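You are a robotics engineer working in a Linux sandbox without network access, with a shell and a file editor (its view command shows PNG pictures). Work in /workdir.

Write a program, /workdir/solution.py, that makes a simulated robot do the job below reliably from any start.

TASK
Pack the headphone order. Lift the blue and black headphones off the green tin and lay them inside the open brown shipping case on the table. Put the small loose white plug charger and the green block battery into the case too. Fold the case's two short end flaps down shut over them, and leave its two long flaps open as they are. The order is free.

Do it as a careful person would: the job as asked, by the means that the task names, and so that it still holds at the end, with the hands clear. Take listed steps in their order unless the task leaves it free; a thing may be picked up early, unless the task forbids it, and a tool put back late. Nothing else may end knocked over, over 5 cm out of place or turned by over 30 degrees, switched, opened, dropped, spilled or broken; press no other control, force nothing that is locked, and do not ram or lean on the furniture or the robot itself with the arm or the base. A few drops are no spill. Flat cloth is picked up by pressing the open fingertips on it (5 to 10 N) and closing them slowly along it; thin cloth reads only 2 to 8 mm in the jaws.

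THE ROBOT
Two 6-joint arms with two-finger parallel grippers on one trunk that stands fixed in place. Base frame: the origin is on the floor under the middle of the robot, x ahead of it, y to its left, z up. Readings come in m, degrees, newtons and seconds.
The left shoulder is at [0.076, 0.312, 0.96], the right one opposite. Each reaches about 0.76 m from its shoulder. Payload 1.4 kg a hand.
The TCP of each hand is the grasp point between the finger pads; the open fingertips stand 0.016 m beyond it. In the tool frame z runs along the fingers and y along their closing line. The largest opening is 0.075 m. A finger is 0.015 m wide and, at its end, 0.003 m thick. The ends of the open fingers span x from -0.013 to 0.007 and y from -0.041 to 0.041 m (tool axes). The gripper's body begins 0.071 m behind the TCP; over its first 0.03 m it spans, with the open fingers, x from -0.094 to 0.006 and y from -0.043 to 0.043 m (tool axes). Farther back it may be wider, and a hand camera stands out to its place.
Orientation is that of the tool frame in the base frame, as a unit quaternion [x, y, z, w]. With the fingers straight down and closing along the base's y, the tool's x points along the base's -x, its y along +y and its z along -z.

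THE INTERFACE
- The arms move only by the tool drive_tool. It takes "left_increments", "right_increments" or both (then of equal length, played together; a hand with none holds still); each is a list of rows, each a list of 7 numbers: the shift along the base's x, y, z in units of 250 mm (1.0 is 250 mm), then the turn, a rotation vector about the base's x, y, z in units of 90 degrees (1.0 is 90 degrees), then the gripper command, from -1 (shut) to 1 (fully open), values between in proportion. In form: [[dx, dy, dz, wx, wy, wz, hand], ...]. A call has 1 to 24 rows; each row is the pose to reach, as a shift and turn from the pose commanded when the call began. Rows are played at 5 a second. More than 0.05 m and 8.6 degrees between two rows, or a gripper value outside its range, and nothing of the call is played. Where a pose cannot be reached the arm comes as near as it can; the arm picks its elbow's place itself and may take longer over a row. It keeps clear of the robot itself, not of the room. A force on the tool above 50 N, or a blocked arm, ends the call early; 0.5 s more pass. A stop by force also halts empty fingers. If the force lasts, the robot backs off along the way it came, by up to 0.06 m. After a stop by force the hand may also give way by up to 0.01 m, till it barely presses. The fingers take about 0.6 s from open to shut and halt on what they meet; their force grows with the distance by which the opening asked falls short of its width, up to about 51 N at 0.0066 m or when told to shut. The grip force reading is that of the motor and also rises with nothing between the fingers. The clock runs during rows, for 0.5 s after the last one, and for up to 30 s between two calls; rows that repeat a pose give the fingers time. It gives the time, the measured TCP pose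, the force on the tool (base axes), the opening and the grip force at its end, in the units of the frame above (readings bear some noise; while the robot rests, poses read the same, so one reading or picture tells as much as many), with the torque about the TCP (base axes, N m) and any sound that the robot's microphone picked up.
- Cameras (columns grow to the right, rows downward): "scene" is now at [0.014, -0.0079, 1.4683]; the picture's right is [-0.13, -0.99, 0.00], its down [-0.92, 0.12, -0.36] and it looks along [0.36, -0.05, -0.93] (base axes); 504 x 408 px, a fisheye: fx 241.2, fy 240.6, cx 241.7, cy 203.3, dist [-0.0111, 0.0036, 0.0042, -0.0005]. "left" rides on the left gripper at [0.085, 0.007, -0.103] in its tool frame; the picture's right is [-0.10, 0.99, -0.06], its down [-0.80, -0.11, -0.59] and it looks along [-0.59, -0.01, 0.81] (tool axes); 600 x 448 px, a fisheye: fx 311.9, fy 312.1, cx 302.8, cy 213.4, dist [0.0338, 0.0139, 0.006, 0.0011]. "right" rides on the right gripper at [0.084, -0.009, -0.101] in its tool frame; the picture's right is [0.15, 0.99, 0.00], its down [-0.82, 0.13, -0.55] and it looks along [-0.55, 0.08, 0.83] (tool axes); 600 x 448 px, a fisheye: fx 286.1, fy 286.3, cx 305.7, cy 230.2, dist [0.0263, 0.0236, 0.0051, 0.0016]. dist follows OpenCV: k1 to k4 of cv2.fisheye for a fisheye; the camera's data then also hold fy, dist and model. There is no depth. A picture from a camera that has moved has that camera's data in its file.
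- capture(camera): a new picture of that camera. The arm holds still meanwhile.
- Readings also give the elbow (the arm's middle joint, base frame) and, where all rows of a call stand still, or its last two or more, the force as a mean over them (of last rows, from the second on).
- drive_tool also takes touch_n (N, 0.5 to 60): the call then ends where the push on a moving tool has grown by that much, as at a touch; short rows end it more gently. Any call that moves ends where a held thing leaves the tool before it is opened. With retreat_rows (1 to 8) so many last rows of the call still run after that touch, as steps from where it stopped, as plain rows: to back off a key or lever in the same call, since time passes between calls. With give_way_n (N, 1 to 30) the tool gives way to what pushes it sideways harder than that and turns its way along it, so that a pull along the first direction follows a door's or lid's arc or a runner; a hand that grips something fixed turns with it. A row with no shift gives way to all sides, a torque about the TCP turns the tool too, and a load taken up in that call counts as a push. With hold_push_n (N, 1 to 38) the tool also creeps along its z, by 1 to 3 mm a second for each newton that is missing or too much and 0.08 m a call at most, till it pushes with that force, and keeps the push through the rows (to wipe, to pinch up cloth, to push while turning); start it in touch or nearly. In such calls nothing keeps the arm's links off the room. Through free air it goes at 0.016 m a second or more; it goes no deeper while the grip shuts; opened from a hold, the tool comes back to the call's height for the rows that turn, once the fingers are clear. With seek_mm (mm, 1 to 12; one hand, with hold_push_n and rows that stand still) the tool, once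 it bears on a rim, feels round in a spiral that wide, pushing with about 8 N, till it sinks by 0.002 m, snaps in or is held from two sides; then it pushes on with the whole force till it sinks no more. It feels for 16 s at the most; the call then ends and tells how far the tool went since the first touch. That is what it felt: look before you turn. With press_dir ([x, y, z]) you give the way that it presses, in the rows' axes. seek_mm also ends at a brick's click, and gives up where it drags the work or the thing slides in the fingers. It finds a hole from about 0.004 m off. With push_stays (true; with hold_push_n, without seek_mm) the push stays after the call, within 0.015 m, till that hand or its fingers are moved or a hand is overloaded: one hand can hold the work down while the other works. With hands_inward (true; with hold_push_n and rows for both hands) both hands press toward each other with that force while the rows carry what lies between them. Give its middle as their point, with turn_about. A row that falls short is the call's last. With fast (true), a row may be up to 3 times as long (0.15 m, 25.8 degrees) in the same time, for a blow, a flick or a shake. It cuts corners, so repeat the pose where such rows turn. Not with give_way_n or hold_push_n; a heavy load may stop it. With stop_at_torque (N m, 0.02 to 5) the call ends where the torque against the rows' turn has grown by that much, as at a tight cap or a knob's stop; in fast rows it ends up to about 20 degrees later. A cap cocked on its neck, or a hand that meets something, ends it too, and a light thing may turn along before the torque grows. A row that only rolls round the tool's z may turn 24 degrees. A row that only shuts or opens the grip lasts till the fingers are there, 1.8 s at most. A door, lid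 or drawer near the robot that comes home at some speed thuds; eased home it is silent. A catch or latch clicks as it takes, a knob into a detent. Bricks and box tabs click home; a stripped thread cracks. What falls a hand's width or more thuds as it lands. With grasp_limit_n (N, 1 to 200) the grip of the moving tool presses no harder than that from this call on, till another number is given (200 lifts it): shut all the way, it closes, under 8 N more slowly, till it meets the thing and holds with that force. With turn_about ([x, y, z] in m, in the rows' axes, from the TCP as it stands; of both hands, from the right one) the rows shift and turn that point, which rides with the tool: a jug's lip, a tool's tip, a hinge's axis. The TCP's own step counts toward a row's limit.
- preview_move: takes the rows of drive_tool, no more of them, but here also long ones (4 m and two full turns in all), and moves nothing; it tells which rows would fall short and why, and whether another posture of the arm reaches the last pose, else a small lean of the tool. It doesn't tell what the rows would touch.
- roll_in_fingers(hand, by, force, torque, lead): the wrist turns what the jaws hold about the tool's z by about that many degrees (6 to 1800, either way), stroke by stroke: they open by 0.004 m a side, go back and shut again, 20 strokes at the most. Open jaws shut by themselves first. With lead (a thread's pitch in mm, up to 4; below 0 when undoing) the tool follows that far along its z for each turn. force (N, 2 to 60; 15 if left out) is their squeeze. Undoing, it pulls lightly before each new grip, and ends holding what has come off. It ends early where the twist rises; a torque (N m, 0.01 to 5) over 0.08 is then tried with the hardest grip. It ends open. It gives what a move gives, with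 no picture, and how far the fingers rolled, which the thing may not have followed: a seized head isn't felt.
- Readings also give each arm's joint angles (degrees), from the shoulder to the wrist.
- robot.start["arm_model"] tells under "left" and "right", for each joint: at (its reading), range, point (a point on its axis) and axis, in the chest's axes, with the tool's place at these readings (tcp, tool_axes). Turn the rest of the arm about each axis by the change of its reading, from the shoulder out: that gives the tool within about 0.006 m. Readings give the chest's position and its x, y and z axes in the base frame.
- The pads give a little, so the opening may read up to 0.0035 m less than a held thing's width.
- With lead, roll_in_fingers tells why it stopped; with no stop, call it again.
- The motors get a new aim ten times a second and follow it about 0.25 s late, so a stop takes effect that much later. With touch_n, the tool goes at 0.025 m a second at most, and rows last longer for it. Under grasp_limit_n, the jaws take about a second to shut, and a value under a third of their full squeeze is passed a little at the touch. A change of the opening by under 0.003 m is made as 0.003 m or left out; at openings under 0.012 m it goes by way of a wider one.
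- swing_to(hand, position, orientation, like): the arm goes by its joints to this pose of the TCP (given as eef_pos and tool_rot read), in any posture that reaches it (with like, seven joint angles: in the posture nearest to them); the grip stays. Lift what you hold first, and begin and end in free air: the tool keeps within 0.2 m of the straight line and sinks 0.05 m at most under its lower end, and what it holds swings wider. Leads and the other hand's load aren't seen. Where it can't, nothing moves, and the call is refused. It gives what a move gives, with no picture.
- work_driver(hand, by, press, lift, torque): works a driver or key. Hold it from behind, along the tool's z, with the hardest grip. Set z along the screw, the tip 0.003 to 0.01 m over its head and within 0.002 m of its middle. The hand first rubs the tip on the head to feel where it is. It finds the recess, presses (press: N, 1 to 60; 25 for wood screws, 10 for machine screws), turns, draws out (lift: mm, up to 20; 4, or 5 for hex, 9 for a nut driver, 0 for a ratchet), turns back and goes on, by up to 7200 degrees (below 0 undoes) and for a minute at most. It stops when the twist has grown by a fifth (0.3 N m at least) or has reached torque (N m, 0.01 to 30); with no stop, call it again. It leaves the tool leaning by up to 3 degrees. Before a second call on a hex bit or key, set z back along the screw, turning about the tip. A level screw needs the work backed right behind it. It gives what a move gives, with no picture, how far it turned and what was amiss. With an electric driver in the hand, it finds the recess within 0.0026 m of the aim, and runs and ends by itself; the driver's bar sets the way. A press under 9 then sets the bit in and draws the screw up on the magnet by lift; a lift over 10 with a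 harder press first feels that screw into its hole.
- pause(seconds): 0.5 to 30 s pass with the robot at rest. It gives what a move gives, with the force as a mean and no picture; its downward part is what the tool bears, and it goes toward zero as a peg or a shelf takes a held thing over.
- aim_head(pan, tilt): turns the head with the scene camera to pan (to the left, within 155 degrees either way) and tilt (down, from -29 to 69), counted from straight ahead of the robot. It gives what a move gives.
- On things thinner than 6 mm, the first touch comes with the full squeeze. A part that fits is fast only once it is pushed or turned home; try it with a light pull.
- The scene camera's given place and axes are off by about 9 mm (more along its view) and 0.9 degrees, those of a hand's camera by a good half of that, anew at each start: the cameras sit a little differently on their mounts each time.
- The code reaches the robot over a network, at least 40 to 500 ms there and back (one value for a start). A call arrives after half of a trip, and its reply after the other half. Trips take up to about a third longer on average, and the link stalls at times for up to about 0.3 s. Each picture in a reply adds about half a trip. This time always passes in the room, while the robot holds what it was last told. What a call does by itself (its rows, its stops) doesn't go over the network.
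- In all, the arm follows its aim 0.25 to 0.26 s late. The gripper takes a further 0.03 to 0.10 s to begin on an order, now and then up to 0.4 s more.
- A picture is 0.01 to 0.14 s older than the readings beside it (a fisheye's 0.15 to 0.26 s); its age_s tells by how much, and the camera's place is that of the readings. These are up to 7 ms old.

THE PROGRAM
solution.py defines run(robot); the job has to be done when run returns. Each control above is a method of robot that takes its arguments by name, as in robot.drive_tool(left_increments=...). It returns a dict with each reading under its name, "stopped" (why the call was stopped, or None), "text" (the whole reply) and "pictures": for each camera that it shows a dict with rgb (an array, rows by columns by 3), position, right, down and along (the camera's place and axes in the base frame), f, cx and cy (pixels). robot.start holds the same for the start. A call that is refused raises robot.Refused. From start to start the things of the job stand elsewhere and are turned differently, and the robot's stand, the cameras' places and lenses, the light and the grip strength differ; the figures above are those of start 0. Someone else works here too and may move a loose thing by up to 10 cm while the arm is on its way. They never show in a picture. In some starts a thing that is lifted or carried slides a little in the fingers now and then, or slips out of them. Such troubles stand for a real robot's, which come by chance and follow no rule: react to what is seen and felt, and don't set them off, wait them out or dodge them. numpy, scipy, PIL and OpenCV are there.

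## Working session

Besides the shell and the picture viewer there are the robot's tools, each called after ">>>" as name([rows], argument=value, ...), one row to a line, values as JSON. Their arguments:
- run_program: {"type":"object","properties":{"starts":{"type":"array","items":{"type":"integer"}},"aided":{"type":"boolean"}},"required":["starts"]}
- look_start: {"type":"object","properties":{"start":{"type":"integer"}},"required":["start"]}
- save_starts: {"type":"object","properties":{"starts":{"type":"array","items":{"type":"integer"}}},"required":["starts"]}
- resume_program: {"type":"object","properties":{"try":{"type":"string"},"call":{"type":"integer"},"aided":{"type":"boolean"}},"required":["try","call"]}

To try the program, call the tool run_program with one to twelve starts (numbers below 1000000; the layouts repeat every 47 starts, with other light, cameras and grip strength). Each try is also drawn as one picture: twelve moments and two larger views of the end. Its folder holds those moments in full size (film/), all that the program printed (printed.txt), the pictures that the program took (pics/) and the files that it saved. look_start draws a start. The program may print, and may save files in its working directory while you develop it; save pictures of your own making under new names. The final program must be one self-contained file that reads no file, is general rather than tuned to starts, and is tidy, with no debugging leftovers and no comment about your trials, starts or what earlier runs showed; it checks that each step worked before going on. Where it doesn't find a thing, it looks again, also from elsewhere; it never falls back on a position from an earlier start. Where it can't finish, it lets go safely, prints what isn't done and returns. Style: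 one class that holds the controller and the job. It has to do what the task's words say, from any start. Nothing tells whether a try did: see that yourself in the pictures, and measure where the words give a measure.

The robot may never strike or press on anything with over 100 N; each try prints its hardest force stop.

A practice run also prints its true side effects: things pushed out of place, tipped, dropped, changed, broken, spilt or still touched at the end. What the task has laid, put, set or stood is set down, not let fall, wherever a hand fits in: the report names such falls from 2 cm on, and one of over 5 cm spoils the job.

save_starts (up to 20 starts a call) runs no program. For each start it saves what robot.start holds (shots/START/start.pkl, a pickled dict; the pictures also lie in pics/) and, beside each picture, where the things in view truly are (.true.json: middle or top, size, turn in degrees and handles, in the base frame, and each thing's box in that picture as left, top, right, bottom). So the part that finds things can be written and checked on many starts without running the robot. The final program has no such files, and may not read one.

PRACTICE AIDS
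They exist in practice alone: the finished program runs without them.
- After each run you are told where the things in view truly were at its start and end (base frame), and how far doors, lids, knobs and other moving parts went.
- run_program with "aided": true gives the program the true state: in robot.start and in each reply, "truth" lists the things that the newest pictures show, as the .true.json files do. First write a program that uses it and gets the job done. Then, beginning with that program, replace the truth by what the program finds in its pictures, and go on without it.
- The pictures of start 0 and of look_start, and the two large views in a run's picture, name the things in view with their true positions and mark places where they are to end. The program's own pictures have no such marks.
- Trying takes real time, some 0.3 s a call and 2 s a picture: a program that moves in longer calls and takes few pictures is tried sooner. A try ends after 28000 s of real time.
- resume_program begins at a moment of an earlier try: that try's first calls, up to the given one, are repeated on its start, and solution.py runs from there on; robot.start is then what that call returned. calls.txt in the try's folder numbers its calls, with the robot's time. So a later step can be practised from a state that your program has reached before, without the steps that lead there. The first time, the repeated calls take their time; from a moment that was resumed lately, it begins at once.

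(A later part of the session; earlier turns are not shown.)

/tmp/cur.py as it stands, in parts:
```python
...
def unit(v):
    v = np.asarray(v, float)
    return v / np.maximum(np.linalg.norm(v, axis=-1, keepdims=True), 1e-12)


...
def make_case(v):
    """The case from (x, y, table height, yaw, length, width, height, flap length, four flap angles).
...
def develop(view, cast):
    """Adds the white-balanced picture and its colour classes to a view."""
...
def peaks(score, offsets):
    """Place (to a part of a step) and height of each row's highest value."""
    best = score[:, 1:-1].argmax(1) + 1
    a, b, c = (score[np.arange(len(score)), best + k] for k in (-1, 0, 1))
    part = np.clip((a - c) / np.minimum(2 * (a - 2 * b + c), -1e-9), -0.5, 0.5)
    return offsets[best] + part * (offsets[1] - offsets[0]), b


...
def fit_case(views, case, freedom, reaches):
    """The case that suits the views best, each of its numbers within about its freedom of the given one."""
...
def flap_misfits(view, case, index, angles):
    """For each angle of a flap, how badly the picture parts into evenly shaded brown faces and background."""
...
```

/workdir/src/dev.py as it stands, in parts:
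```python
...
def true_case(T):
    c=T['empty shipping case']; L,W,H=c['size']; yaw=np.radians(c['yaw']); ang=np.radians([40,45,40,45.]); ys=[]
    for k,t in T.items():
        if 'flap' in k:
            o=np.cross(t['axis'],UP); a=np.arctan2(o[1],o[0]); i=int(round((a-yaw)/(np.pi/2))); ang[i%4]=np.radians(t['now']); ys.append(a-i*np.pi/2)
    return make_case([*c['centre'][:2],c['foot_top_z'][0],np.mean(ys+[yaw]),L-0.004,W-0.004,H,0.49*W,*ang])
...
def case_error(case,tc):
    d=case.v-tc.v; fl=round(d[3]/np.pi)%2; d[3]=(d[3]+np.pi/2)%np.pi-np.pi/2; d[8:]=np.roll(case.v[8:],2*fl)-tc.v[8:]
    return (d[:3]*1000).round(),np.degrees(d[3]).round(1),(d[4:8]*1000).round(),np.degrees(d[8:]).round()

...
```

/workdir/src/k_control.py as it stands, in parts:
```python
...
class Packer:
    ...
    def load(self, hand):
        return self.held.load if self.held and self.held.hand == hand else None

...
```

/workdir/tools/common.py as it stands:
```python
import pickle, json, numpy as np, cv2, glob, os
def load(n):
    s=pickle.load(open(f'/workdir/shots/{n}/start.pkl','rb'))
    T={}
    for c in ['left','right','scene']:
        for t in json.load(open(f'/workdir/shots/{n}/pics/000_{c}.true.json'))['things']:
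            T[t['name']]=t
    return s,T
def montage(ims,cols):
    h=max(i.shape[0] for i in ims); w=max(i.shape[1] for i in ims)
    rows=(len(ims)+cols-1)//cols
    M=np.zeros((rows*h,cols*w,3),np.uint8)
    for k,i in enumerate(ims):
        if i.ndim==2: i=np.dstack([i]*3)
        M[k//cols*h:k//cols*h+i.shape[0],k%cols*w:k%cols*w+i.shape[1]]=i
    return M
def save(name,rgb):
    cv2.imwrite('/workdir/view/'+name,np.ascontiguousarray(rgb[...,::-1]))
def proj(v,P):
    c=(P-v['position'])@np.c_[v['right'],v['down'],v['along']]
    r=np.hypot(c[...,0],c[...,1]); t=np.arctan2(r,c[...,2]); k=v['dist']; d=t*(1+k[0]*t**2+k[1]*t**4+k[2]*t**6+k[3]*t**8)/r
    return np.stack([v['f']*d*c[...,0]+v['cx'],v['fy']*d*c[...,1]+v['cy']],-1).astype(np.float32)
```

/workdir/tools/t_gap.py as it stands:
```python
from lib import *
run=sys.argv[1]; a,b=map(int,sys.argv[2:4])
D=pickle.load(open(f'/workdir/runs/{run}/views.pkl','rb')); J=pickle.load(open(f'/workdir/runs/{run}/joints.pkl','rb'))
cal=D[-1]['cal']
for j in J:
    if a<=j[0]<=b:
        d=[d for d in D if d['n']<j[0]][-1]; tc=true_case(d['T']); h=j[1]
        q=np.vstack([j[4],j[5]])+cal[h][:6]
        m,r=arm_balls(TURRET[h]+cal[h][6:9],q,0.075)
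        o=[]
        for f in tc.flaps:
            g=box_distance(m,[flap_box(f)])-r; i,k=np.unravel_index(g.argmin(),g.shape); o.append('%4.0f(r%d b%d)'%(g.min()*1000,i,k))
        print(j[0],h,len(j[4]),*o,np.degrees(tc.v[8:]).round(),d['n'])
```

```bash
cd /workdir; cat src/e_plan.py; sed -n '1288,1352p' runs/040_start124/log.txt | grep -vE "off \[|^> (settle|photo|raised|round)|^< (raised|round)" | cut -c1-120
```

```text
# ---------------------------------------------------------------- planning grips and places
FLOOR = 0.005
RELEASE = 0.016
WORKABLE, HOPELESS = 12.0, 100.0


def tool_down(across, tilt):
    """Axes of a tool that closes along a heading and points down, but for a tilt about that line."""
    y, level = heading(across + 0 * tilt), heading(across + np.pi / 2 + 0 * tilt)
    z = np.sin(tilt)[..., None] * level - np.cos(tilt)[..., None] * UP
    return np.stack([np.cross(y, z), y, z], -1)


def tool_toward(base, points, u):
    """Tool axes from a pitch, yaw and roll in the upright plane through the arm's base and each point."""
    bearing = np.arctan2(points[..., 1] - base[1], points[..., 0] - base[0]) + 0 * u[..., 0]
    return forward(base, np.concatenate([bearing[..., None], 0 * u[..., :2], u], -1))[1]


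def crowding(gap, wanted):
    """A cost that is 0 from the wanted gap on, 1 at a little under half of it and 10 at no gap."""
    short = np.maximum(1 - gap / wanted, 0)
    return 10 * np.minimum(short ** 4, short)


def pose_arm(base, p, R, opening):
    """Joints for tool poses and their cost in reach; for those nearly in reach also the arm's balls."""
    q, room = inverse(base, p, R)
    cost = np.where(room < 0, 8 - 40 * room, 0.4 * np.exp(-np.abs(room) / 0.08))
    near = room > -0.4
    cost[~near] += HOPELESS
    middles, radii = arm_balls(base, q[near], opening)
    middles += (p[near] - forward(base, q[near])[0])[:, None]
    return q, cost, near, middles, radii


def posture_cost(base, p, R, opening, boxes, grounds):
    """Joints for tool poses, and a cost for reach, for crowding the boxes and for touching the grounds."""
    q, cost, near, middles, radii = pose_arm(base, p, R, opening)
    over = box_distance(middles, grounds) - radii
    cost[near] += (crowding((box_distance(middles, boxes) - radii).min(-1), 0.028)
                   + crowding(over[:, :FINGERS].min(-1) + 0.003, 0.012) + crowding(over[:, FINGERS:].min(-1), 0.02))
    return q, cost


def varied_best(u, cost, low, high, count):
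    """Indices of the best samples, no two of them alike."""
    order = np.argsort(cost)
    cells = np.floor((u[order] - low) / (high - low) * 9) @ 20.0 ** np.arange(u.shape[1])
    return order[np.sort(np.unique(cells, return_index=True)[1])[:count]]


def evolve(cost_of, u, low, high, rounds=8, count=600):
    """The best of a set of samples after some rounds of varying the better ones."""
    rng, cost = np.random.default_rng(1), cost_of(u)
    for k in range(rounds):
        if k > 1 and cost.min() > HOPELESS:
            break
        keep = varied_best(u, cost, low, high, 6 * (rounds - k))
        noise = rng.normal(0, 0.15 * 0.75 ** k, (count, len(low))) * (rng.random((count, len(low))) < 0.5)
        varied = np.clip(u[rng.choice(keep, count)] + noise * (high - low), low, high)
        u, cost = np.vstack([u[keep], varied]), np.r_[cost[keep], cost_of(varied)]
    return u[cost.argmin()], cost.min()


def plan_transfer(base, thing, grip, across, case, boxes, grounds, kept_free, hold=None):
    """The best pose to take a thing by a grip together with the best pose to lay it in the case.

    A sample holds the tool's tilt, lean and swivel at the thing, its slide and rise on the thing,
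    the thing's place in the case, its turn and lean there, and how far it is to pivot between the pads.
    Of a thing that is already in the hand, the first five are given as hold.
    """
    wide, narrow = min(grip.width + 0.044, FULL_OPENING), grip.width + RELEASE
    along = heading(across + np.pi / 2)
    stiff = {"charger": 1.0, "battery": 2.0, "headphones": 6.0}[thing.name]
    high = np.r_[1.3, 0.45, 0.6, grip.slide, grip.rise, case.size[:2] / 2 - 0.8 * thing.radius, 4.0, 0.8, 0.7]
    high[[1, 2, 8]] /= stiff ** 0.4
    high[2] /= 1 + grip.cost / 3

    def taking(u):
        u = u[:, :5] if hold is None else np.tile(hold, (len(u), 1))
        true = tool_down(across, u[:, 0])
        p = grip.point + u[:, 3:4] * along + u[:, 4:5] * UP
        R = turn(u[:, 2:3] * UP) @ turn(u[:, 1:2] * along) @ true
        q, cost = posture_cost(base, p, R, wide, boxes, grounds + thing.boxes)
        return q, p, true, (hold is None) * (cost + grip.cost + (u / high[:5]) ** 2 @ [0.3, 1.2, 1.2, 0.4, 0.4])

    def laying(u, p, true):
        Q, pivot = turn(u[:, 7:8] * UP) @ turn(u[:, 8:9] * along), turn(u[:, 9:] * heading(across))
        load = (thing.balls[:, :3] - p[:, None]) @ np.swapaxes(Q, 1, 2)
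        middle, unpivoted = (np.einsum("nij,nj->ni", axes, thing.middle - p) for axes in (Q, Q @ pivot))
        tcp = case.foot + u[:, 5:7] @ case.axes.T[:2] - middle
        tcp[:, 2] = case.table + FLOOR - (load[..., 2] - thing.balls[:, 3]).min(1)
        q, cost = posture_cost(base, tcp, Q @ pivot @ true, narrow, boxes, [table_box(case.table + FLOOR - 0.007)])
        near = cost < HOPELESS
        gap = (box_distance(tcp[near, None] + load[near], boxes + kept_free) - thing.balls[:, 3]).min(1)
        cost[near] += crowding(gap, 0.028)
        fall = tcp[:, 2] + np.maximum(middle, unpivoted)[:, 2] - case.table - FLOOR - (thing.middle[2] - thing.v[2])
        cost += (fall / 0.01) ** 2 + 0.4 * stiff * np.tanh(u[:, 8] / 0.4) ** 2 + 1.5 * stiff ** 0.5 * u[:, 9] ** 2
        return q, tcp + middle, cost

    def total(u):
        _, p, true, cost = taking(u)
        return cost + laying(u, p, true)[2]

    rng = np.random.default_rng(0)
    u = rng.uniform(-1, 1, (5000, 10)) * high
    u[:, [1, 2, 8, 9]] *= rng.random((len(u), 1)) ** 0.5
    cost = taking(u[:1500])[3]
    if cost.min() > 40:
        return Rec(cost=np.inf)
    u[:, :5] = u[rng.choice(np.argsort(cost)[:max((cost < cost.min() + 3).sum(), 20)], len(u)), :5]
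    best, cost = evolve(total, u, -high, high)
    take, p, true, _ = taking(best[None])
    lay, middle, _ = laying(best[None], p, true)
    laid = np.r_[middle[0, :2], case.table + FLOOR, thing.v[3] + best[7], thing.v[4:]]
    load = np.c_[(thing.balls[:, :3] - p[0]) @ true[0], thing.balls[:, 3]]
    return Rec(cost=cost, thing=thing, grip=grip, across=across, hold=best[:5] if hold is None else hold,
               take=take[0], lay=lay[0], wide=wide, load=load, laid=make_thing(thing.name, laid))


def plan_shift(base, plan, table, boxes, grounds):
    """Postures that slide a block, gripped askew, along the table to where it can be gripped squarely.

    A sample holds the block's shift and turn, and the tool's tilt for the next grip.
    """
    def sliding(u):
        shift, rise = u[:, :3] * [1, 1, 0], plan.grip.rise * UP
        steps = [posture_cost(base, p + part * shift, turn(part * u[:, 2:3] * UP) @ R, plan.wide, boxes, grounds)
                 for part in (0.25, 0.5, 0.75, 1)]
        square = tool_down(plan.across + u[:, 2], u[:, 3])
        cost = posture_cost(base, plan.grip.point + shift + rise, square, plan.wide + 0.02, boxes, grounds)[1]
        cost += crowding(box_distance(thing.middle + shift, boxes) - thing.radius, 0.03)
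        cost += crowding(over_table(table, thing.middle + shift), 0.08) + 3 * norm(shift)
        return [q[0] for q, _ in steps], cost + 0.3 * np.max([c for _, c in steps], 0)

    thing, (p, R, _) = plan.thing, forward(base, plan.take)
    limit = np.array([0.07, 0.07, 0.9, 1.0])
    u, cost = evolve(lambda x: sliding(x)[1], np.random.default_rng(0).uniform(-limit, limit, (2000, 4)), -limit, limit)
    laid = make_thing(thing.name, np.r_[thing.v[:4] + [u[0], u[1], 0, u[2]], thing.v[4:]])
    return Rec(way=sliding(u[None])[0], cost=cost, laid=laid)
> take {hand=left cost=5.143}
  shift {cost=0.633}
> seize {hand=left cost=5.143}
> set_grip left 0.075 15
   #126 left 3 t 320.8 [0.1022, 0.4621, 1.182] F [1.4, -0.8, -2.6] open 0.075 0.0  
> approach left [-0.592  0.988  1.16   0.186  0.447  0.056] 0.065
> travel left [-0.782  0.835  1.144  0.206  0.818  0.244]
   #127 left 24 t 326.5 [0.5623, 0.0079, 1.0849] F [0.7, 1.0, 0.8] open 0.075 0.2  
   #128 left 5 t 328.4 [0.5665, -0.0209, 0.9613] F [-6.3, 8.5, 0.4] open 0.075 0.1  
> case_has_moved
   #130 capture scene
< case_has_moved False 0.1s
   #131 left 10 t 333.2 [0.5684, 0.0059, 0.8883] F [-3.3, 3.9, 0.2] open 0.075 0.1  
   #132 left 1 t 334.2 [0.5684, 0.0074, 0.8868] F [-3.6, 1.9, 1.3] open 0.075 0.1  
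< approach <(5, 6)> 0.2s
> last_look {hand=left cost=5.143}
   #134 capture left
  last look {name=charger u=[ 0.615  0.033  0.815 -0.496  0.968] v=[ 0.615  0.033  0.815 -0.496  0.042  0.034  0.024] qu
< last_look [0.002 0.01  0.001] 0.1s
> arrive left <(5, 6)> True
   #135 left 9 t 338.6 [0.6088, 0.0318, 0.8434] F [-1.4, -0.9, 1.6] open 0.075 0.1  
   #136 left 1 t 339.8 [0.6095, 0.0325, 0.8405] F [-2.7, 0.0, 1.9] open 0.0749 0.0  
   #137 left 1 t 340.9 [0.6096, 0.0325, 0.8401] F [-8.4, 3.5, 2.7] open 0.0749 0.0  
   #138 left 4 t 342.5 [0.6098, 0.0325, 0.8393] F [-7.2, 2.7, 7.7] open 0.0748 0.1  
> set_grip left 0.000 35
   #139 left 3 t 345.3 [0.6148, 0.0301, 0.8346] F [-3.6, 1.3, 3.4] open 0.0411 33.1  
> arrive left ([-0.634  0.971  1.186  0.206  0.504 -0.007], [-0.676  0.96   1.2    0.238  0.56  -0.075], [-0.719  0.955 
   #140 left 11 t 348.3 [0.5456, -0.0184, 0.8352] F [-0.1, 0.3, -0.5] open 0.041 33.6  
   #141 left 1 t 349.3 [0.5411, -0.0208, 0.8355] F [2.4, 0.2, -1.3] open 0.041 32.4  
   #142 left 1 t 350.4 [0.5381, -0.0229, 0.8356] F [3.2, -2.7, -1.0] open 0.041 33.4  
   #143 left 3 t 351.8 [0.5378, -0.0229, 0.8349] F [1.3, -1.0, 3.2] open 0.041 33.3  
> let_go {name=charger v=[ 0.537 -0.021  0.815 -0.415  0.041  0.033  0.023]}
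> set_grip left 0.057
   #144 left 3 t 353.4 [0.538, -0.0193, 0.8366] F [1.5, -0.9, 4.5] open 0.0567 0.0  
   #145 left 16 t 357.4 [0.5179, -0.0459, 0.9287] F [0.3, 1.1, -1.8] open 0.057 0.1  
> locate charger
  found {quality=0 close=0}
> look_closely charger [ 0.537 -0.021  0.826]
> set_grip left 0.075 15
   #146 left 3 t 359.2 [0.5183, -0.0463, 0.9308] F [0.3, 0.6, -2.0] open 0.075 0.1  
> travel left [-0.979  0.744  1.077  1.221  0.442  1.866]
   #147 left 21 t 364.2 [0.4239, -0.0458, 0.9412] F [5.8, -8.5, 1.6] open 0.075 0.1  
```

```bash
cd /workdir/tools; python t_gap.py 040_start124 126 218 | awk '{print $1,$2,$3,$10,$11}' | awk '{g=$4; sub(/\(.*/,"",g); if (g+0<32) print}'; cat > t_ce.py <<'E'
from lib import *
exec(open('/workdir/src/dev.py').read().split('class Spy')[0]); exec('def case_error'+open('/workdir/src/dev.py').read().split('def case_error')[1].split('def run')[0])
D=pickle.load(open(f'/workdir/runs/{sys.argv[1]}/views.pkl','rb'))
for d in D:
    if d['n'] in map(int,sys.argv[2:]): print(d['n'],*case_error(make_case(d['case']),true_case(d['T'])))
print({k:np.r_[np.degrees(v[:6]),v[6:9]*1000].round(1) for k,v in D[-1]['cal'].items() if k!='scene'})
E
python t_ce.py 040_start124 130 134 194 207; ls ../runs/040_start124/film ../runs/040_start124/pics | tr '\n' ' '
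```

```text
135 left 9 -6(r8 b41)
136 left 1 -8(r0 b41)
137 left 1 -9(r0 b41)
138 left 4 -9(r3 b42)
139 left 3 -9(r0 b42)
140 left 11 -2(r0 b42)
171 left 29 26(r29 b7)
174 left 7 22(r1 b8)
179 left 10 26(r4 b8)
195 left 11 15(r10 b46)
196 left 1 13(r0 b46)
199 left 8 -4(r5 b46)
200 left 3 -4(r2 b46)
201 left 3 -4(r0 b46)
202 left 24 -4(r0 b46)
130 [1. 4. 7.] -0.5 [-3. -3. -2.  0.] [ 1. -1.  1. -1.]
134 [1. 4. 7.] -0.5 [-3. -3. -2.  0.] [ 1. -1.  1. -1.]
194 [1. 4. 7.] -0.7 [-3. -3. -2.  0.] [  1.  -1.   1. -10.]
207 [-2.  1.  7.] -0.3 [-3. -3. -2.  0.] [  1.  -1.   1. -13.]
{'left': array([-0. , -0.2, -0. ,  0.3,  0.2, -4.2,  0. ,  2.4,  1.4]), 'right': array([ 0.1,  0.7,  0.3,  4.1, -0.4,  4.2, 12.4, -1.3,  0.5])}
../runs/040_start124/film: 00_0s.png 01_46s.png 02_103s.png 03_190s.png 04_315s.png 05_393s.png 06_546s.png 07_650s.png 08_680s.png 09_757s.png 10_780s.png 11_806s.png  ../runs/040_start124/pics: 000_left.json 000_left.png 000_right.json 000_right.png 000_scene.json 000_scene.png 008_scene.json 008_scene.png 012_left.json 012_left.png 016_left.json 016_left.png 020_left.json 020_left.png 027_right.json 027_right.png 032_right.json 032_right.png 037_right.json 037_right.png 041_right.json 041_right.png 045_right.json 045_right.png 051_left.json 051_left.png 054_left.json 054_left.png 059_scene.json 059_scene.png 084_scene.json 084_scene.png 090_scene.json 090_scene.png 094_left.json 094_left.png 107_scene.json 107_scene.png 120_left.json 120_left.png 125_scene.json 125_scene.png 149_scene.json 149_scene.png 154_scene.json 154_scene.png 158_left.json 158_left.png 174_left.json 174_left.png 178_left.json 178_left.png 181_scene.json 181_scene.png 186_scene.json 186_scene.png 189_right.json 189_right.png 193_right.json 193_right.png 200_scene.json 200_scene.png 204_left.json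 204_left.png 210_scene.json 210_scene.png 213_right.json 213_right.png 216_right.json 216_right.png 222_scene.json 222_scene.png 226_left.json 226_left.png 236_scene.json 236_scene.png 248_left.json 248_left.png 252_left.json 252_left.png 255_left.json 255_left.png 258_scene.json 258_scene.png 262_left.json 262_left.png 270_scene.json 270_scene.png 283_left.json 283_left.png 291_scene.json 291_scene.png 298_scene.json 298_scene.png 301_scene.json 301_scene.png 304_scene.json 304_scene.png 307_scene.json 307_scene.png 313_scene.json 313_scene.png 317_scene.json 317_scene.png 328_scene.json 328_scene.png 332_scene.json 332_scene.png 354_scene.json 354_scene.png 358_scene.json 358_scene.png 363_scene.json 363_scene.png 366_scene.json 366_scene.png 369_scene.json 369_scene.png 372_scene.json 372_scene.png 380_scene.json 380_scene.png 
```

```bash
cd /workdir; grep -l -E "left the tool|not in the fingers" runs/*/printed.txt | while read f; do d=$(dirname $f); echo "$d $(grep -c -E 'left the tool|not in the fingers' $f) $( [ -f $d/log.txt ] && grep -E '^> pack|^   #.*left the tool|^! check_hold' $d/log.txt | grep -B1 -E 'left the tool|check_hold' | sed -E 's/ F .*(row [0-9]+).*/ \1/; s/ +/ /g' | grep -v '^--' | tr '\n' ' ' | cut -c1-170)"; done; ls runs | wc -l; cd tools; cat > t_long.py <<'E'
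from lib import *
for run in sys.argv[1:]:
    try: D=pickle.load(open(f'/workdir/runs/{run}/views.pkl','rb')); a=true_case(D[0]['T']); b=true_case(D[-1]['T'])
    except Exception: continue
    d=np.degrees(b.v[[9,11]])-45
    if np.abs(d).max()>3.5: print(run,d.round(),end='; ')
print(len(sys.argv)-1)
E
python t_long.py $(ls ../runs | grep -E "^0(1[6-9]|2[0-9]|3[0-2]|40)_")
```

```text
runs/008_start1 1 > pack charger  #95 right 19 t 217.9 [0.3387, -0.2808, 0.9147] row 12 
runs/010_start40 1 > pack charger  #157 right 15 t 393.0 [0.5726, -0.0037, 0.855] row 15 
runs/012_start44 1 
runs/013_start18 1 
runs/014_start25 2 > pack charger  #129 right 15 t 327.8 [0.4785, -0.2946, 0.7614] row 5 > pack charger  #153 right 17 t 378.5 [0.4766, -0.3331, 0.8332] row 17 
runs/014_start26 1 > pack battery  #106 right 3 t 253.4 [0.4003, -0.1554, 0.7607] row 1 
runs/014_start27 1 > pack charger  #87 right 13 t 224.3 [0.5283, -0.3037, 0.7821] row 7 
runs/015_start25 1 
runs/018_start26 1 > pack charger  #229 right 15 t 529.6 [0.5253, -0.273, 0.8221] row 11 
runs/018_start32 1 > pack charger  #80 right 15 t 185.5 [0.5091, -0.2612, 0.7695] row 9 
runs/020_start36 1 
runs/023_start63 1 > pack headphones  #176 left 15 t 404.4 [0.649, 0.2495, 0.9728] row 14 
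runs/023_start93 1 > pack charger  #133 left 11 t 339.8 [0.6107, 0.5008, 1.0192] row 11 
runs/024_start66 1 
runs/025_start69 1 > pack headphones  #115 left 10 t 268.8 [0.5243, 0.4217, 0.8899] row 10 
runs/026_start140 1 > pack charger  #123 left 16 t 288.5 [0.7243, 0.1686, 0.8562] row 9 
runs/026_start93 1 > pack charger  #148 left 3 t 334.7 [0.7557, 0.181, 0.8537] row 3 
runs/027_start205 1 
runs/029_start205 1 
runs/036_start209 1  #92 right 17 t 639.5 [0.4048, -0.0976, 0.8955] row 9 
runs/038_start209 1  #73 right 16 t 578.7 [0.4258, -0.167, 0.8866] row 4 
runs/040_start138 1 > pack charger  #92 left 24 t 204.4 [0.5186, 0.1407, 1.0841] row 24 
140
022_start93 [15.  7.]; 023_start93 [10. 11.]; 026_start140 [10. 15.]; 026_start91 [5. 3.]; 026_start93 [8. 3.]; 040_start124 [ 2. 14.]; 74
```

```bash
cd /workdir; sed -n 116,222p src/c_case.py; cat tools/t_scan2.py
```

```text
def case_edges(case, count=12):
    """Points along the case's edges, and the edges' directions."""
    lines = []
    for f in case.flaps:
        a, b, tip = f.corner * f.side, f.half * f.side, f.hinge + f.length * f.up
        foot, floor = f.wall + 0.5 * CARD * f.out, f.wall + CARD * (1.5 * UP - 0.8 * f.out)
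        lines += [(tip - b, tip + b), (f.hinge - b, tip - b), (f.hinge + b, tip + b), (f.hinge - a, f.hinge + a),
                  (f.wall - a, f.hinge - a), (foot - a, foot + a), (floor - a, floor + a)]
    lines = np.array(lines)
    t = (np.arange(count)[:, None] + 0.7) / (count + 0.4)
    span = lines[:, 1] - lines[:, 0]
    return (lines[:, None, 0] + t * span[:, None]).reshape(-1, 3), np.repeat(unit(span), count, 0)


def visible_edges(view, case, count=12):
    """Edge points in sight; normals of outline points look away from the cardboard."""
    points, directions = case_edges(case, count)
    pixels, tangent, normal = edge_frames(view, points, directions)
    boxes = [(m, axes, np.array(half) - 0.8 * CARD) for m, axes, half in case_boxes(case)]
    index = np.flatnonzero((sample(view.free, pixels) > 0.99) & ~hidden(view.p, points, boxes, 0.0015))
    pixels, tangent, normal = pixels[index], tangent[index], normal[index]
    solid = case_boxes(case)[4:] + [(case.foot + UP * case.size[2] / 2, case.axes, case.size / 2 + CARD)]
    scale = view.lens.f[0] / norm(points[index] - view.p)
    aside = normal * 0.007 * scale[:, None]
    ahead, behind = hidden(view.p, view.p + 2 * rays(view, np.array([pixels + aside, pixels - aside])), solid)
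    normal[ahead & ~behind] *= -1
    return index, pixels, tangent, normal, ahead != behind, scale


def match_case(view, case, reach):
    """Finds each visible edge point of the case in the picture, within reach pixels of the model."""
    index, pixels, tangent, normal, outline, scale = visible_edges(view, case)
    offsets = np.arange(-reach - 4, reach + 5.0)
    colour, brown, free = (profiles(image, pixels, tangent, normal, offsets)
                           for image in (view.colour, view.brown, view.free))
    slope = norm(np.gradient(colour, axis=1))
    contrast = slope / (ndimage.maximum_filter1d(norm(colour), 9, 1) + 20)
    leaving = ndimage.correlate1d(brown, np.array([1, 1, 1, 0, 0, 0, -1, -1, -1]) / 3, 1)
    kind = np.where(outline[:, None], ramp(leaving, 0.1, 0.5), ramp(ndimage.uniform_filter1d(brown, 9, 1), 0.4, 0.7))
    if reach > 12:
        kind *= outline[:, None]
    score = kind * np.sqrt(contrast) * (ndimage.minimum_filter1d(free, 7, 1) > 0.99)
    score *= np.exp(-0.5 * (offsets / (reach + 1)) ** 2)
    shift, height = peaks(score[:, 3:-3], offsets[3:-3])
    shift -= outline * 0.65 * CARD * scale
    found = height > 0.09
    close = found & (np.abs(shift) < 2.0)
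    return Rec(index=index[found], normal=normal[found], pixels=(pixels + shift[:, None] * normal)[found],
               seen=index, close=close, outline=outline)


def edge_misfit(view, points, match):
    return ((project(view, points[match.index]) - match.pixels) * match.normal).sum(1)


def shifted(view, d):
    """The view with its camera moved by d[:3] and turned by d[3:]."""
    return Rec(**{**vars(view), "p": view.p + d[:3], "R": turn(d[3:]) @ view.R})


def agreement(match):
    """Share of the case's visible edge points that the picture shows where the model has them."""
    return match.close.sum() / (len(match.close) + 10)


def carton_misfit(v):
    """How far a case is from a usual carton, whose flaps are half as long as it is wide."""
    return np.array([(v[5] / v[4] - 0.8) / 0.04, (v[6] / v[4] - 0.37) / 0.03, (v[7] / v[5] - 0.5) / 0.015])


def fit_case(views, case, freedom, reaches):
    """The case that suits the views best, each of its numbers within about its freedom of the given one."""
    start, freedom = case.v, np.asarray(freedom) + 1e-6
    for reach in reaches:
        matches = [match_case(view, case, reach) for view in views]

        def residuals(v):
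            points = case_edges(make_case(v))[0]
            edges = np.concatenate([edge_misfit(view, points, m) for view, m in zip(views, matches)])
            return edges / (reach / 2), np.r_[(v - start) / freedom, carton_misfit(v)]

        case = make_case(solve(residuals, case.v, freedom, 1))
    return case, np.mean([agreement(match_case(view, case, 3)) for view in views])


def search_case(view, known=None):
    """Finds the case among the widest brown patches of a head picture. Unless it is known, its distance is a guess."""
    table, step = 0.76 if known is None else known.table, 0.005
    level = level_grid(np.array([0.6, 0, 0]), 0.9, table + 0.13, step)
    brown = np.uint8(sample(view.brown * view.free, project(view, level)) > 0.5)
    width = ndimage.distance_transform_edt(ndimage.binary_fill_holes(cv2.morphologyEx(brown, cv2.MORPH_OPEN, disc(3))))
    freedom = np.r_[0.1, 0.1, 0, 0.5, np.full(4, 0.05 if known is None else 0), 0.4, 0.1, 0.4, 0.1]
    yaws = np.radians(np.arange(0, 180, 15)) if known is None else known.yaw + np.radians([-30, -10, 10, 30])
    best = (None, 0.0)
    for _ in range(3):
        radius, middle = width.max() * step, level.reshape(-1, 3)[width.argmax()]
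        if radius < 0.06 or best[1] > 0.8:
            break
        width[norm(level - middle) < 0.6 * radius] = 0
        usual = np.r_[np.clip(1.75 * radius, 0.26, 0.36) * np.array([1, 0.8, 0.37, 0.4]), np.radians([35, 45, 35, 45])]
        for yaw in yaws:
            guess = make_case(np.r_[middle[:2], table, yaw, usual if known is None else known.v[4:]])
            case, quality = fit_case([view], guess, freedom, (20, 20, 14, 14, 8, 8, 5, 5, 3))
            if quality > best[1] and 0.2 < case.size[0] < 0.45:
                best = case, quality
    return best

from lib import *
ims=[]
for n,i in ((2,0),(0,2),(7,0),(9,0),(11,0)):
    V,T,case,cal=calviews(n); cv=[v for v in V if v.tag=='case']
    vs=V[:1]+(cv if n==2 else cv[:1] if n==0 else [])
    print(n,np.degrees(case.flaps[i].angle))
    for v in vs:
        print(' '.join('%3d'%flap_evidence(v,with_flap(case,i,a),i) for a in np.radians(np.arange(-90,62,4))))
        w=Rec(**vars(v)); ims.append(crop(v,case.foot+0.1*UP,0.27,380,img=draw(v,case,match_case(v,case,3))))
save('a.png',montage(ims,4))
```

```bash
cd /workdir/tools; cat > t_long2.py <<'E'
from lib import *
def view_of(d):
    v=Rec(**{k:d[k] for k in ('lens','rgb','p','R','camera')},free=d['free'].astype(np.float32)); develop(v,d['cast']); return v
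out=[]
for run in sys.argv[1:]:
    try: D=pickle.load(open(f'/workdir/runs/{run}/views.pkl','rb')); d=[d for d in D if d['camera']=='scene'][-1]; tc=true_case(d['T'])
    except Exception: continue
    v=view_of(d); c=make_case(d['case']); fl=round((c.yaw-tc.yaw)/np.pi)%2; t=np.roll(tc.v[8:],2*fl)
    c=fit_case([v],c,[0.05,0.05,0,0.2,0,0,0,0,0.2,0,0.2,0],(30,20,14,8,8,5,3,3))[0]
    f,q=fit_case([v],c,[0.01,0.01,0,0.03,0,0,0,0,0.05,0.3,0.05,0.3],(8,8,5,5,3,3))
    A=np.radians(np.arange(10,70,2)); s=[peaks(-flap_misfits(v,c,i,A)[None],A)[0][0] for i in (1,3)]
    for k,i in enumerate((1,3)):
        F=c.flaps[i]; face=abs(unit(F.hinge+F.length*F.up-v.p)@np.cross(F.side,F.up))
        out.append((run,face,*np.degrees([t[i],c.v[8+i],f.v[8+i],s[k]])))
E_=np.array([o[1:] for o in out])
for name,col in (('survey',2),('fit',3),('scan',4)):
    e=E_[:,col]-(45 if col==2 else E_[:,1]); print(name,np.percentile(e,[0,2,10,50,90,98,100]).round(1))
for o in out:
    if abs(o[2]-45)>5 or abs(o[4]-o[2])>4 or abs(o[5]-o[2])>7: print(o[0],np.round(o[1:],1))
E
python t_long2.py $(ls ../runs | grep -E "^0(1[6-9]|2[0-9]|3[0-2]|40)_")
```

```text
survey [-1.5 -1.  -0.6 -0.   0.6  0.8  1. ]
fit [-3.4 -2.6 -1.5  0.2  1.2  2.8  5.2]
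scan [-5.4 -4.  -2.1 -0.3  1.   5.9  6.5]
018_start32 [ 1.  45.8 45.4 50.4 51.4]
022_start93 [ 0.3 51.9 45.2 52.2 49.9]
022_start93 [ 0.8 60.  44.9 59.3 55.8]
023_start93 [ 0.3 56.4 45.1 57.1 54.9]
023_start93 [ 0.8 55.5 44.6 53.7 50.8]
025_start71 [ 1.  45.7 45.  50.9 52.2]
026_start140 [ 0.3 60.  45.6 60.8 59.5]
026_start140 [ 0.8 54.6 44.4 51.5 49.2]
026_start93 [ 0.8 53.3 45.  51.9 50.4]
040_start124 [ 0.4 58.5 44.6 57.5 56. ]
```

```bash
cd /workdir; sed -n 1,295p src/h_find.py | grep -v "^ *\[\?-\?[0-9]" | cut -c1-125
```

```text
# ---------------------------------------------------------------- finding the things
# Length, width and height of a block of size 1 on each of its faces, the usual one first.
BLOCKS = {"battery": np.array([[0.0255, 0.0165, 0.043], [0.043, 0.0255, 0.0165], [0.043, 0.0165, 0.0255]]),
          "charger": np.array([[0.043, 0.035, 0.0245], [0.043, 0.0245, 0.035], [0.035, 0.0245, 0.043]])}
EXTENT = {"battery": np.array([0.02, 0.02, 0.02]), "charger": np.array([0.025, 0.025, 0.012]),
          "headphones": np.array([0.07, 0.07, 0.03])}
SLANT = {"battery": 0.6, "charger": 0.0, "headphones": 0.0}
SPACE = np.vstack([CORNERS, CORNERS / 2])
BLUE, BLACK, GREEN, LIME = range(4)
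SURE, FAIR = 0.55, 0.35
CLOSE = 0.47


def in_sight(view, case):
    """1 where a picture shows what lies on the table or in the case, unhidden by the hand or by cardboard."""
    cols, rows = view.lens.size
    pixels = np.dstack(np.meshgrid(np.arange(1.5, cols, 4), np.arange(1.5, rows, 4)))
    covered = hidden(view.p, on_level(view, pixels, case.table + 0.04), case_boxes(case) + TRUNK[:1])
    return view.free * cv2.resize(1 - cv2.dilate(covered.astype(np.float32), disc(1)), (int(cols), int(rows)))


def classify(view, case):
    """A view as colour classes, tones (brightness, tint, paleness, busyness) and grain (the edges' doubled directions).

    Lime is a green that is yellower than that of the print on the table.
    """
    light = cv2.GaussianBlur(np.log(view.grey), (0, 0), 0.8)
    share = np.exp(light - np.percentile(light[view.free > 0], 80))
    blue = ramp(view.blue, 0.15, 0.3) * ramp(view.blue - view.red, 0.25, 0.45)
    green = ramp(view.red, -0.05, -0.15) * ramp(view.blue, -0.04, -0.11)
    black = ramp(share, 0.45, 0.3) * ramp(view.red, -0.25, -0.12) * (1 - blue)
    pale = ramp(share, 0.25, 0.45) * ramp(np.abs(view.red - view.blue), 0.3, 0.2) * (1 - green)
    hue = np.divide(*(cv2.GaussianBlur(green * part, (0, 0), 2) - 1e-6 for part in (view.blue, view.red)))
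    printed = np.clip(np.percentile(np.r_[hue[green * view.free > 0.9], 0.5], 40), 0.42, 0.6)
    down, right = np.gradient(cv2.GaussianBlur(light, (0, 0), 0.8))
    grain = np.dstack([right ** 2 - down ** 2, 2 * right * down]) / (right ** 2 + down ** 2 + 1e-4)[..., None]
    return Rec(lens=view.lens, p=view.p, R=view.R, red=view.red, sight=in_sight(view, case),
               grain=cv2.GaussianBlur(grain, (0, 0), 1),
               classes=np.float32(np.dstack([blue, black, green, green * ramp(hue - printed, 0.03, 0.17)])),
               tones=np.float32(np.dstack([light, cv2.GaussianBlur(view.red - view.blue, (0, 0), 1.5), pale,
                                           cv2.GaussianBlur(np.hypot(*np.gradient(light)), (0, 0), 1.5)])))


def shown(view, place, extent):
    """The share of a space round a place that a view shows."""
    return sample(view.sight, project(view, place + SPACE * extent)).mean()


def headphone_patches():
    """Points on the headphones, their outward areas and their colours."""
    patches, toe = [], yaw_matrix(CUP_TOE)
    for angle in np.arange(14) * np.pi / 7:
        ring = np.array([np.cos(angle), 0, np.sin(angle)])
        for side, colour in ((1, BLUE), (-1, BLACK)):
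            axis = np.array([0, side, 0])
            for radius, offset, facing, area in ((1, 0.2, 0, 9e-5), (0.97, 0.6, 0.3, 9e-5),
                                                 (0.85, 0.9, 1.1, 11e-5), (0.5, 1, np.pi / 2, 14e-5)):
                patches.append((CUP + toe @ (CUP_HALF * (radius * ring + offset * axis)),
                                area * toe @ (np.cos(facing) * ring + np.sin(facing) * axis), colour))
    for k, (a, b) in enumerate(zip(BAND, BAND[1:])):
        outward, (thick, high) = np.cross(UP, unit(b - a)), (0.005, 0.016) if k < 2 else (0.011, 0.026)
        flanks = [(s * outward, s * thick * outward + z * high * UP, high / 2) for s in (1, -1) for z in (0.5, -0.5)]
        for part in (1 / 6, 1 / 2, 5 / 6):
            for way, offset, width in [(UP, high * UP, thick)] + flanks:
                patches.append((a + part * (b - a) + offset / 2, way * width * norm(b - a) / 3,
                                BLUE if k + part < 2.7 else BLACK))
    points, areas, colours = map(np.array, zip(*patches))
    return np.vstack([points, points * MIRROR]), np.vstack([areas, areas * MIRROR]), np.r_[colours, colours]


def battery_patches(size, colour):
    """Points on the battery, their outward areas and their colours; the ends, with the terminals, count for less."""
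    face = np.array([[1, y, z] for y in np.linspace(-0.8, 0.8, 5) for z in np.linspace(-0.8, 0.8, 5)])
    points = np.vstack([np.roll(sign * face, k, 1) for k in range(3) for sign in (1, -1)][:5])
    areas = size.prod() / size / len(face) * np.where(size == size.max(), 0.4, 1)
    return (points + UP) * size / 2, np.trunc(points) * areas, np.full(len(points), colour)


def placed(u, points):
    """Points of a shape turned and sized by each sample (x, y, level, yaw, size), not yet shifted."""
    return points @ np.swapaxes(turn(u[:, 3:4] * UP), 1, 2) * u[:, 4, None, None]


def cover(views, patches, u):
    """For each sample of a shape's pose, its area that has the right colour and its area in sight, in all views."""
    points, areas = placed(u, patches[0]) + u[:, None, :3], placed(u, patches[1]) * u[:, 4, None, None]
    right = seen = 0
    for view in views:
        ray, pixels = view.p - points, project(view, points)
        weight = np.maximum(np.einsum("ijk,ijk->ij", areas, ray), 0) * sample(view.sight, pixels)
        weight *= (norm(view.p - u[:, :3]) ** -3 * view.lens.f[0] ** 2)[:, None]
        right += (weight * sample(view.classes, pixels)[:, np.arange(points.shape[1]), patches[2]]).sum(1)
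        seen += weight.sum(1)
    return right, seen


def best_pose(misfit, limits, count=1200):
    """The sample (x, y, level, yaw, size) of least misfit within limits, and that misfit."""
    return evolve(misfit, np.random.default_rng(0).uniform(*limits, (count, 5)), *limits, 8, count // 8)


def fit_patches(views, patches, limits, count=1200):
    """The pose of a coloured shape that suits the views best, and the share of it that has the right colour."""
    def misfit(u):
        right, seen = cover(views, patches, u)
        return 0.45 * seen - right

    best = best_pose(misfit, limits, count)[0]
    right, seen = cover(views, patches, best[None])
    return best, right[0] / (seen[0] + 20)


def fit_headphones(views, limits, on_tin):
    """The headphones by their blue and black, and by whether the green of their tin shows within them."""
    points, areas, colours = headphone_patches()
    lift = on_tin * 2 * TIN_HALF[2]
    u, quality = fit_patches(views, (points + lift * UP, areas, colours), limits, 2400)
    within_ring = level_grid(u, 0.03, u[2] + lift, 0.004)
    green = [sample(ramp(view.red, -0.05, -0.13) * view.sight, project(view, within_ring)).mean() for view in views]
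    quality -= 0.3 * abs(on_tin - ramp(max(green), 0.2, 0.4))
    return make_headphones(u + [0, 0, lift * u[4], 0, 0]), u, quality


def fit_battery(views, limits, size, on_print):
    """The battery by its green, which must not go on round it."""
    patches = battery_patches(size, GREEN)
    u, quality = fit_patches(views, patches, limits)
    right, seen = cover(views, patches, np.array([u, u * [1, 1, 1, 1, 1.8] - [0, 0, 0.4 * size[2], 0, 0]]))
    quality -= 0.7 * (right[1] - right[0]) / (seen[1] - seen[0] + 20)
    quality *= 1 - 0.6 * on_print * (1 - cover(views, battery_patches(size, LIME), u[None])[0][0] / (right[0] + 1))
    return make_block("battery", np.r_[u[:4], u[4] * size]), u, quality


def tones_at(view, points):
    pixels = project(view, points)
    light, tint, pale, busy = np.moveaxis(sample(view.tones, pixels), -1, 0)
    return Rec(light=light, tint=tint, pale=pale, busy=np.tanh(busy / 0.04), seen=sample(view.sight, pixels))


def edge_along(view, points, direction):
    """How clearly a view shows an edge through each row of points, along a direction."""
    pixels, tangent, _ = edge_frames(view, points, direction)
    (x, y), (even, odd) = np.moveaxis(tangent, -1, 0), np.moveaxis(sample(view.grain, pixels), -1, 0)
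    return ((even * (y * y - x * x) - odd * 2 * x * y) * sample(view.sight, pixels)).mean(-1)


def charger_likeness(view, size, u):
    """For each sample of a pose, how much a view shows a plain, pale block with its shadow, prongs and socket.

    The arrays run over the samples, the block's four sides and some points along each side.
    """
    def blend(values, weights):
        return (values * weights).sum(1) / (weights.sum(1) + 0.5)

    origin, scale = u[:, None, None, :3], u[:, 4, None, None, None]
    outward = heading(u[:, 3:4] + np.arange(4) * np.pi / 2)[:, :, None]
    to_side, rise = outward * scale * size[[0, 1, 0, 1], None, None] / 2, scale * size[2] * UP
    sideways, to_corner = np.roll(outward, -1, 1), np.roll(to_side, -1, 1)
    foot = origin + to_side + to_corner * np.linspace(-0.68, 0.68, 5)[:, None]
    facing = (unit(view.p - foot) * outward)[:, :, 2].sum(2)
    outline, shows = foot + rise * (facing <= 0)[..., None, None], ramp(facing, 0.1, 0.5)
    uprights = origin + 0.95 * (to_side + to_corner) + rise * np.c_[[0.3, 0.5, 0.7]]
    stands_out = (facing * np.roll(facing, -1, 1) < 0) * np.maximum(shows, np.roll(shows, -1, 1))
    edges = (np.sort(edge_along(view, outline - 0.001 * outward, sideways)) @ [0.18, 0.2, 0.08, 0.07]
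             + 0.3 * blend(edge_along(view, foot + rise - 0.0015 * outward, sideways), shows)
             + 0.17 * blend(edge_along(view, uprights, UP), stands_out))

    core, inner = (tones_at(view, foot + rise - inset * outward) for inset in (0.009, 0.0045))
    rind, near, around, far = (tones_at(view, outline + gap * outward) for gap in (-0.004, 0.002, 0.004, 0.009))
    warmer = np.tanh((np.minimum(rind.tint, core.tint + 0.005) - around.tint) / 0.015) * np.maximum(around.pale, 0.5)
    tinted = np.where(around.tint - core.tint > 0.15, 1.0, warmer) * around.seen
    shadow = np.tanh((far.light - near.light) / 0.08) * far.seen
    uneven = np.minimum(np.abs(core.light - inner.light) / 0.12, 1) + core.busy
    faces = (0.23 * tinted + 0.37 * shadow - 0.13 * uneven - 0.18 * (2 - core.pale - rind.pale)) * core.seen

    end, spread = (origin + to_side + rise / 2)[:, :1], sideways[:, :1] * np.reshape([-1, 1, -2, 2], (4, 1, 1))
    pins = end + 0.0095 * spread + outward[:, :1] * np.c_[[0.006, 0.009, 0.012, 0.015]]
    prongs, back = tones_at(view, pins), tones_at(view, (foot + rise / 2)[:, 2])
    busy = (prongs.busy * prongs.seen).mean(2)
    socket = np.tanh(2 * np.maximum(back.light[:, ::4].min(1) - back.light[:, 2], 0)) * back.seen[:, 2] * shows[:, 2]
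    return (edges + faces.mean((1, 2)) + 0.25 * edge_along(view, pins[:, :2], outward[:, :1]).min(1)
            + 0.16 * (busy[:, :2].min(1) - busy[:, 2:].mean(1)) + 0.22 * socket)


def fit_charger(views, limits, size):
    """The charger as the clearest view shows it, refitted within a little of that to each view."""
    def fit(view, bounds, count):
        return best_pose(lambda x: -charger_likeness(view, size, x), bounds, count)

    lead = min((fit(view, limits, 1000) for view in views), key=lambda found: found[1])[0]
    near = np.clip(lead + np.outer([-1, 1], [0.012, 0.012, 0.002, 0.15, 0.03]), *(limits + [[-0.005], [0.005]]))
    poses, misfits = zip(*(fit(view, near, 400) for view in views))
    u = np.average(poses, 0, np.maximum(np.negative(misfits), 0.05) ** 2)
    return make_block("charger", np.r_[u[:4], u[4] * size]), u, -np.mean(misfits)


def fit_thing(name, views, case, stance, guess, freedom):
    """A thing in one of its stances, within some freedom of a guess of (x, y, level, yaw, size)."""
    limits, outside = np.array([guess - freedom, guess + freedom]), not within(case, guess[:3])
    if name == "headphones":
        thing, u, quality = fit_headphones(views, limits, outside and stance == 0)
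    elif name == "battery":
        thing, u, quality = fit_battery(views, limits, BLOCKS[name][stance], outside)
    else:
        thing, u, quality = fit_charger(views, limits, BLOCKS[name][stance])
    shares = np.array([shown(view, thing.middle, EXTENT[name]) for view in views])
    close = sum(norm(view.p - thing.middle) < CLOSE and share > 0.6 for view, share in zip(views, shares))
    return Rec(**vars(thing), u=u, stance=stance, quality=quality * (0.6 + 0.4 * shares.max()), close=close)


def ring_kernel(radius, width):
    """Weights along a ring, and the directions to its middle."""
    offsets = np.mgrid[-20:21, -20:21]
    distance = np.hypot(*offsets) + 1e-9
    weights = np.exp(-((distance - radius) / width) ** 2)
    return weights / weights.sum(), -offsets / distance


def inward_rise(image, seen, radius, noise):
    """For each point of an image, how steadily the values rise toward it across a ring of some radius."""
    slope, (ring, directions) = np.array(np.gradient(image)), ring_kernel(radius, 2.5)
    slope *= seen / (np.hypot(*slope) + noise)
    return sum(cv2.filter2D(part, -1, ring * direction) for part, direction in zip(slope, directions))


def thing_cue(name, view, pixels, step):
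    """How much the pixels of a level grid look like a thing's middle."""
    blue, _, green, lime = cv2.split(sample(view.classes * view.sight[..., None], pixels))
    if name == "headphones":
        return cv2.filter2D(blue, -1, ring_kernel(0.078 / step, 0.02 / step)[0])
    if name == "battery":
        return cv2.GaussianBlur(0.25 * green + 0.75 * lime, (0, 0), 0.006 / step)
    light, tint, pale, _ = cv2.split(sample(view.tones, pixels))
    seen, unprinted = sample(view.sight, pixels), cv2.blur(cv2.morphologyEx(light, cv2.MORPH_CLOSE, disc(1)), (3, 3))
    outline = inward_rise(light, seen, 0.02 / step, 0.02) - 0.5 * inward_rise(unprinted, seen, 0.031 / step, 0.01)
    rough = cv2.GaussianBlur(np.tanh(np.hypot(*np.gradient(light)) / 0.06), (0, 0), 0.005 / step)
    plain = cv2.erode(pale * seen, disc(1)) + 1e-4
    near, wide = (cv2.GaussianBlur(tint * plain, (0, 0), s) / cv2.GaussianBlur(plain, (0, 0), s)
                  for s in (0.007 / step, 0.025 / step))
    return (0.08 + outline + 0.25 * np.tanh((near - wide) / 0.012) - 0.3 * rough) * cv2.erode(pale, disc(0.007 / step))


def sharpness(view, grid, pixels):
    """How well a view shows each point of a level grid."""
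    return sample(view.sight, pixels) * np.clip(0.35 * (view.p - grid)[..., 2] / norm(view.p - grid) ** 2, 0, 1) ** 2


def work_area(table, grid):
    return (over_table(table, grid) > -0.01) & ((grid - table.corner) @ table.axes[:, 0] < 0.5)


def likely_places(name, views, case, table):
    """The places in the work area that look most like a thing."""
    step, height, count = (0.006, 0.08, 2) if name == "headphones" else (0.002, 0.023, 10)
    grid = level_grid(case.foot, 0.6, case.table + height, step)
    total, seen = 0, 0.3
    for view in views:
        pixels = project(view, grid)
        weight = sharpness(view, grid, pixels)
        total, seen = total + weight * thing_cue(name, view, pixels, step), seen + weight
    score = total / seen * work_area(table, grid) * np.exp(-(norm(grid - case.foot) / 0.7) ** 2)
    peak = (score == ndimage.maximum_filter(score, 25)) & (score > max(0.3 * score.max(), 0.004))
    return grid[peak][np.argsort(-score[peak])[:count]]


def find_thing(name, views, case, table, missed=()):
    """The best fit of a thing anywhere in the work area, to the two newest views of its place.

    A fit counts for less where the fingers have shut on nothing before.
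    """
    def fit(place, stance):
        seen = [view for view in views if shown(view, place, EXTENT[name]) > 0.6]
        seen = sorted(seen, key=lambda view: norm(view.p - place) < CLOSE - 0.02)[-2:]
        seen = seen or [max(views, key=lambda view: shown(view, place, EXTENT[name]))]
        reach, level = 0.05 if name == "headphones" else 0.019, case.table + FLOOR * within(case, place)
        thing = fit_thing(name, seen, case, stance, np.r_[place[:2], level, 0, 1.05], [reach, reach, 0.002, 3.5, 0.17])
        thing.quality -= 0.1 * sum(norm(thing.middle - miss) < 0.02 for miss in missed)
        return thing

    found = sorted((fit(place, 0) for place in likely_places(name, views, case, table)), key=lambda t: -t.quality)
    found += [fit(thing.middle, stance) for thing in found[:2] for stance in (1, 2)[:1 + (name in BLOCKS)]]
    return max(found, key=lambda thing: thing.quality - 0.08 * bool(thing.stance), default=Rec(quality=0, close=0))


def least_seen(views, case, table, near, tried):
    """The part of the work area that the views show worst, rather near a place and not among those tried."""
    grid = level_grid(case.foot, 0.6, case.table + 0.02, 0.01)
    wanting = work_area(table, grid) * np.exp(-(norm(grid - near) / 0.4) ** 2)
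    for view in views:
        wanting *= 1 - 0.8 * sharpness(view, grid, project(view, grid))
    for place in tried:
        wanting *= ramp(norm((grid - place)[..., :2]), 0.05, 0.15)
    return grid.reshape(-1, 3)[cv2.GaussianBlur(wanting, (0, 0), 3).argmax()]
```

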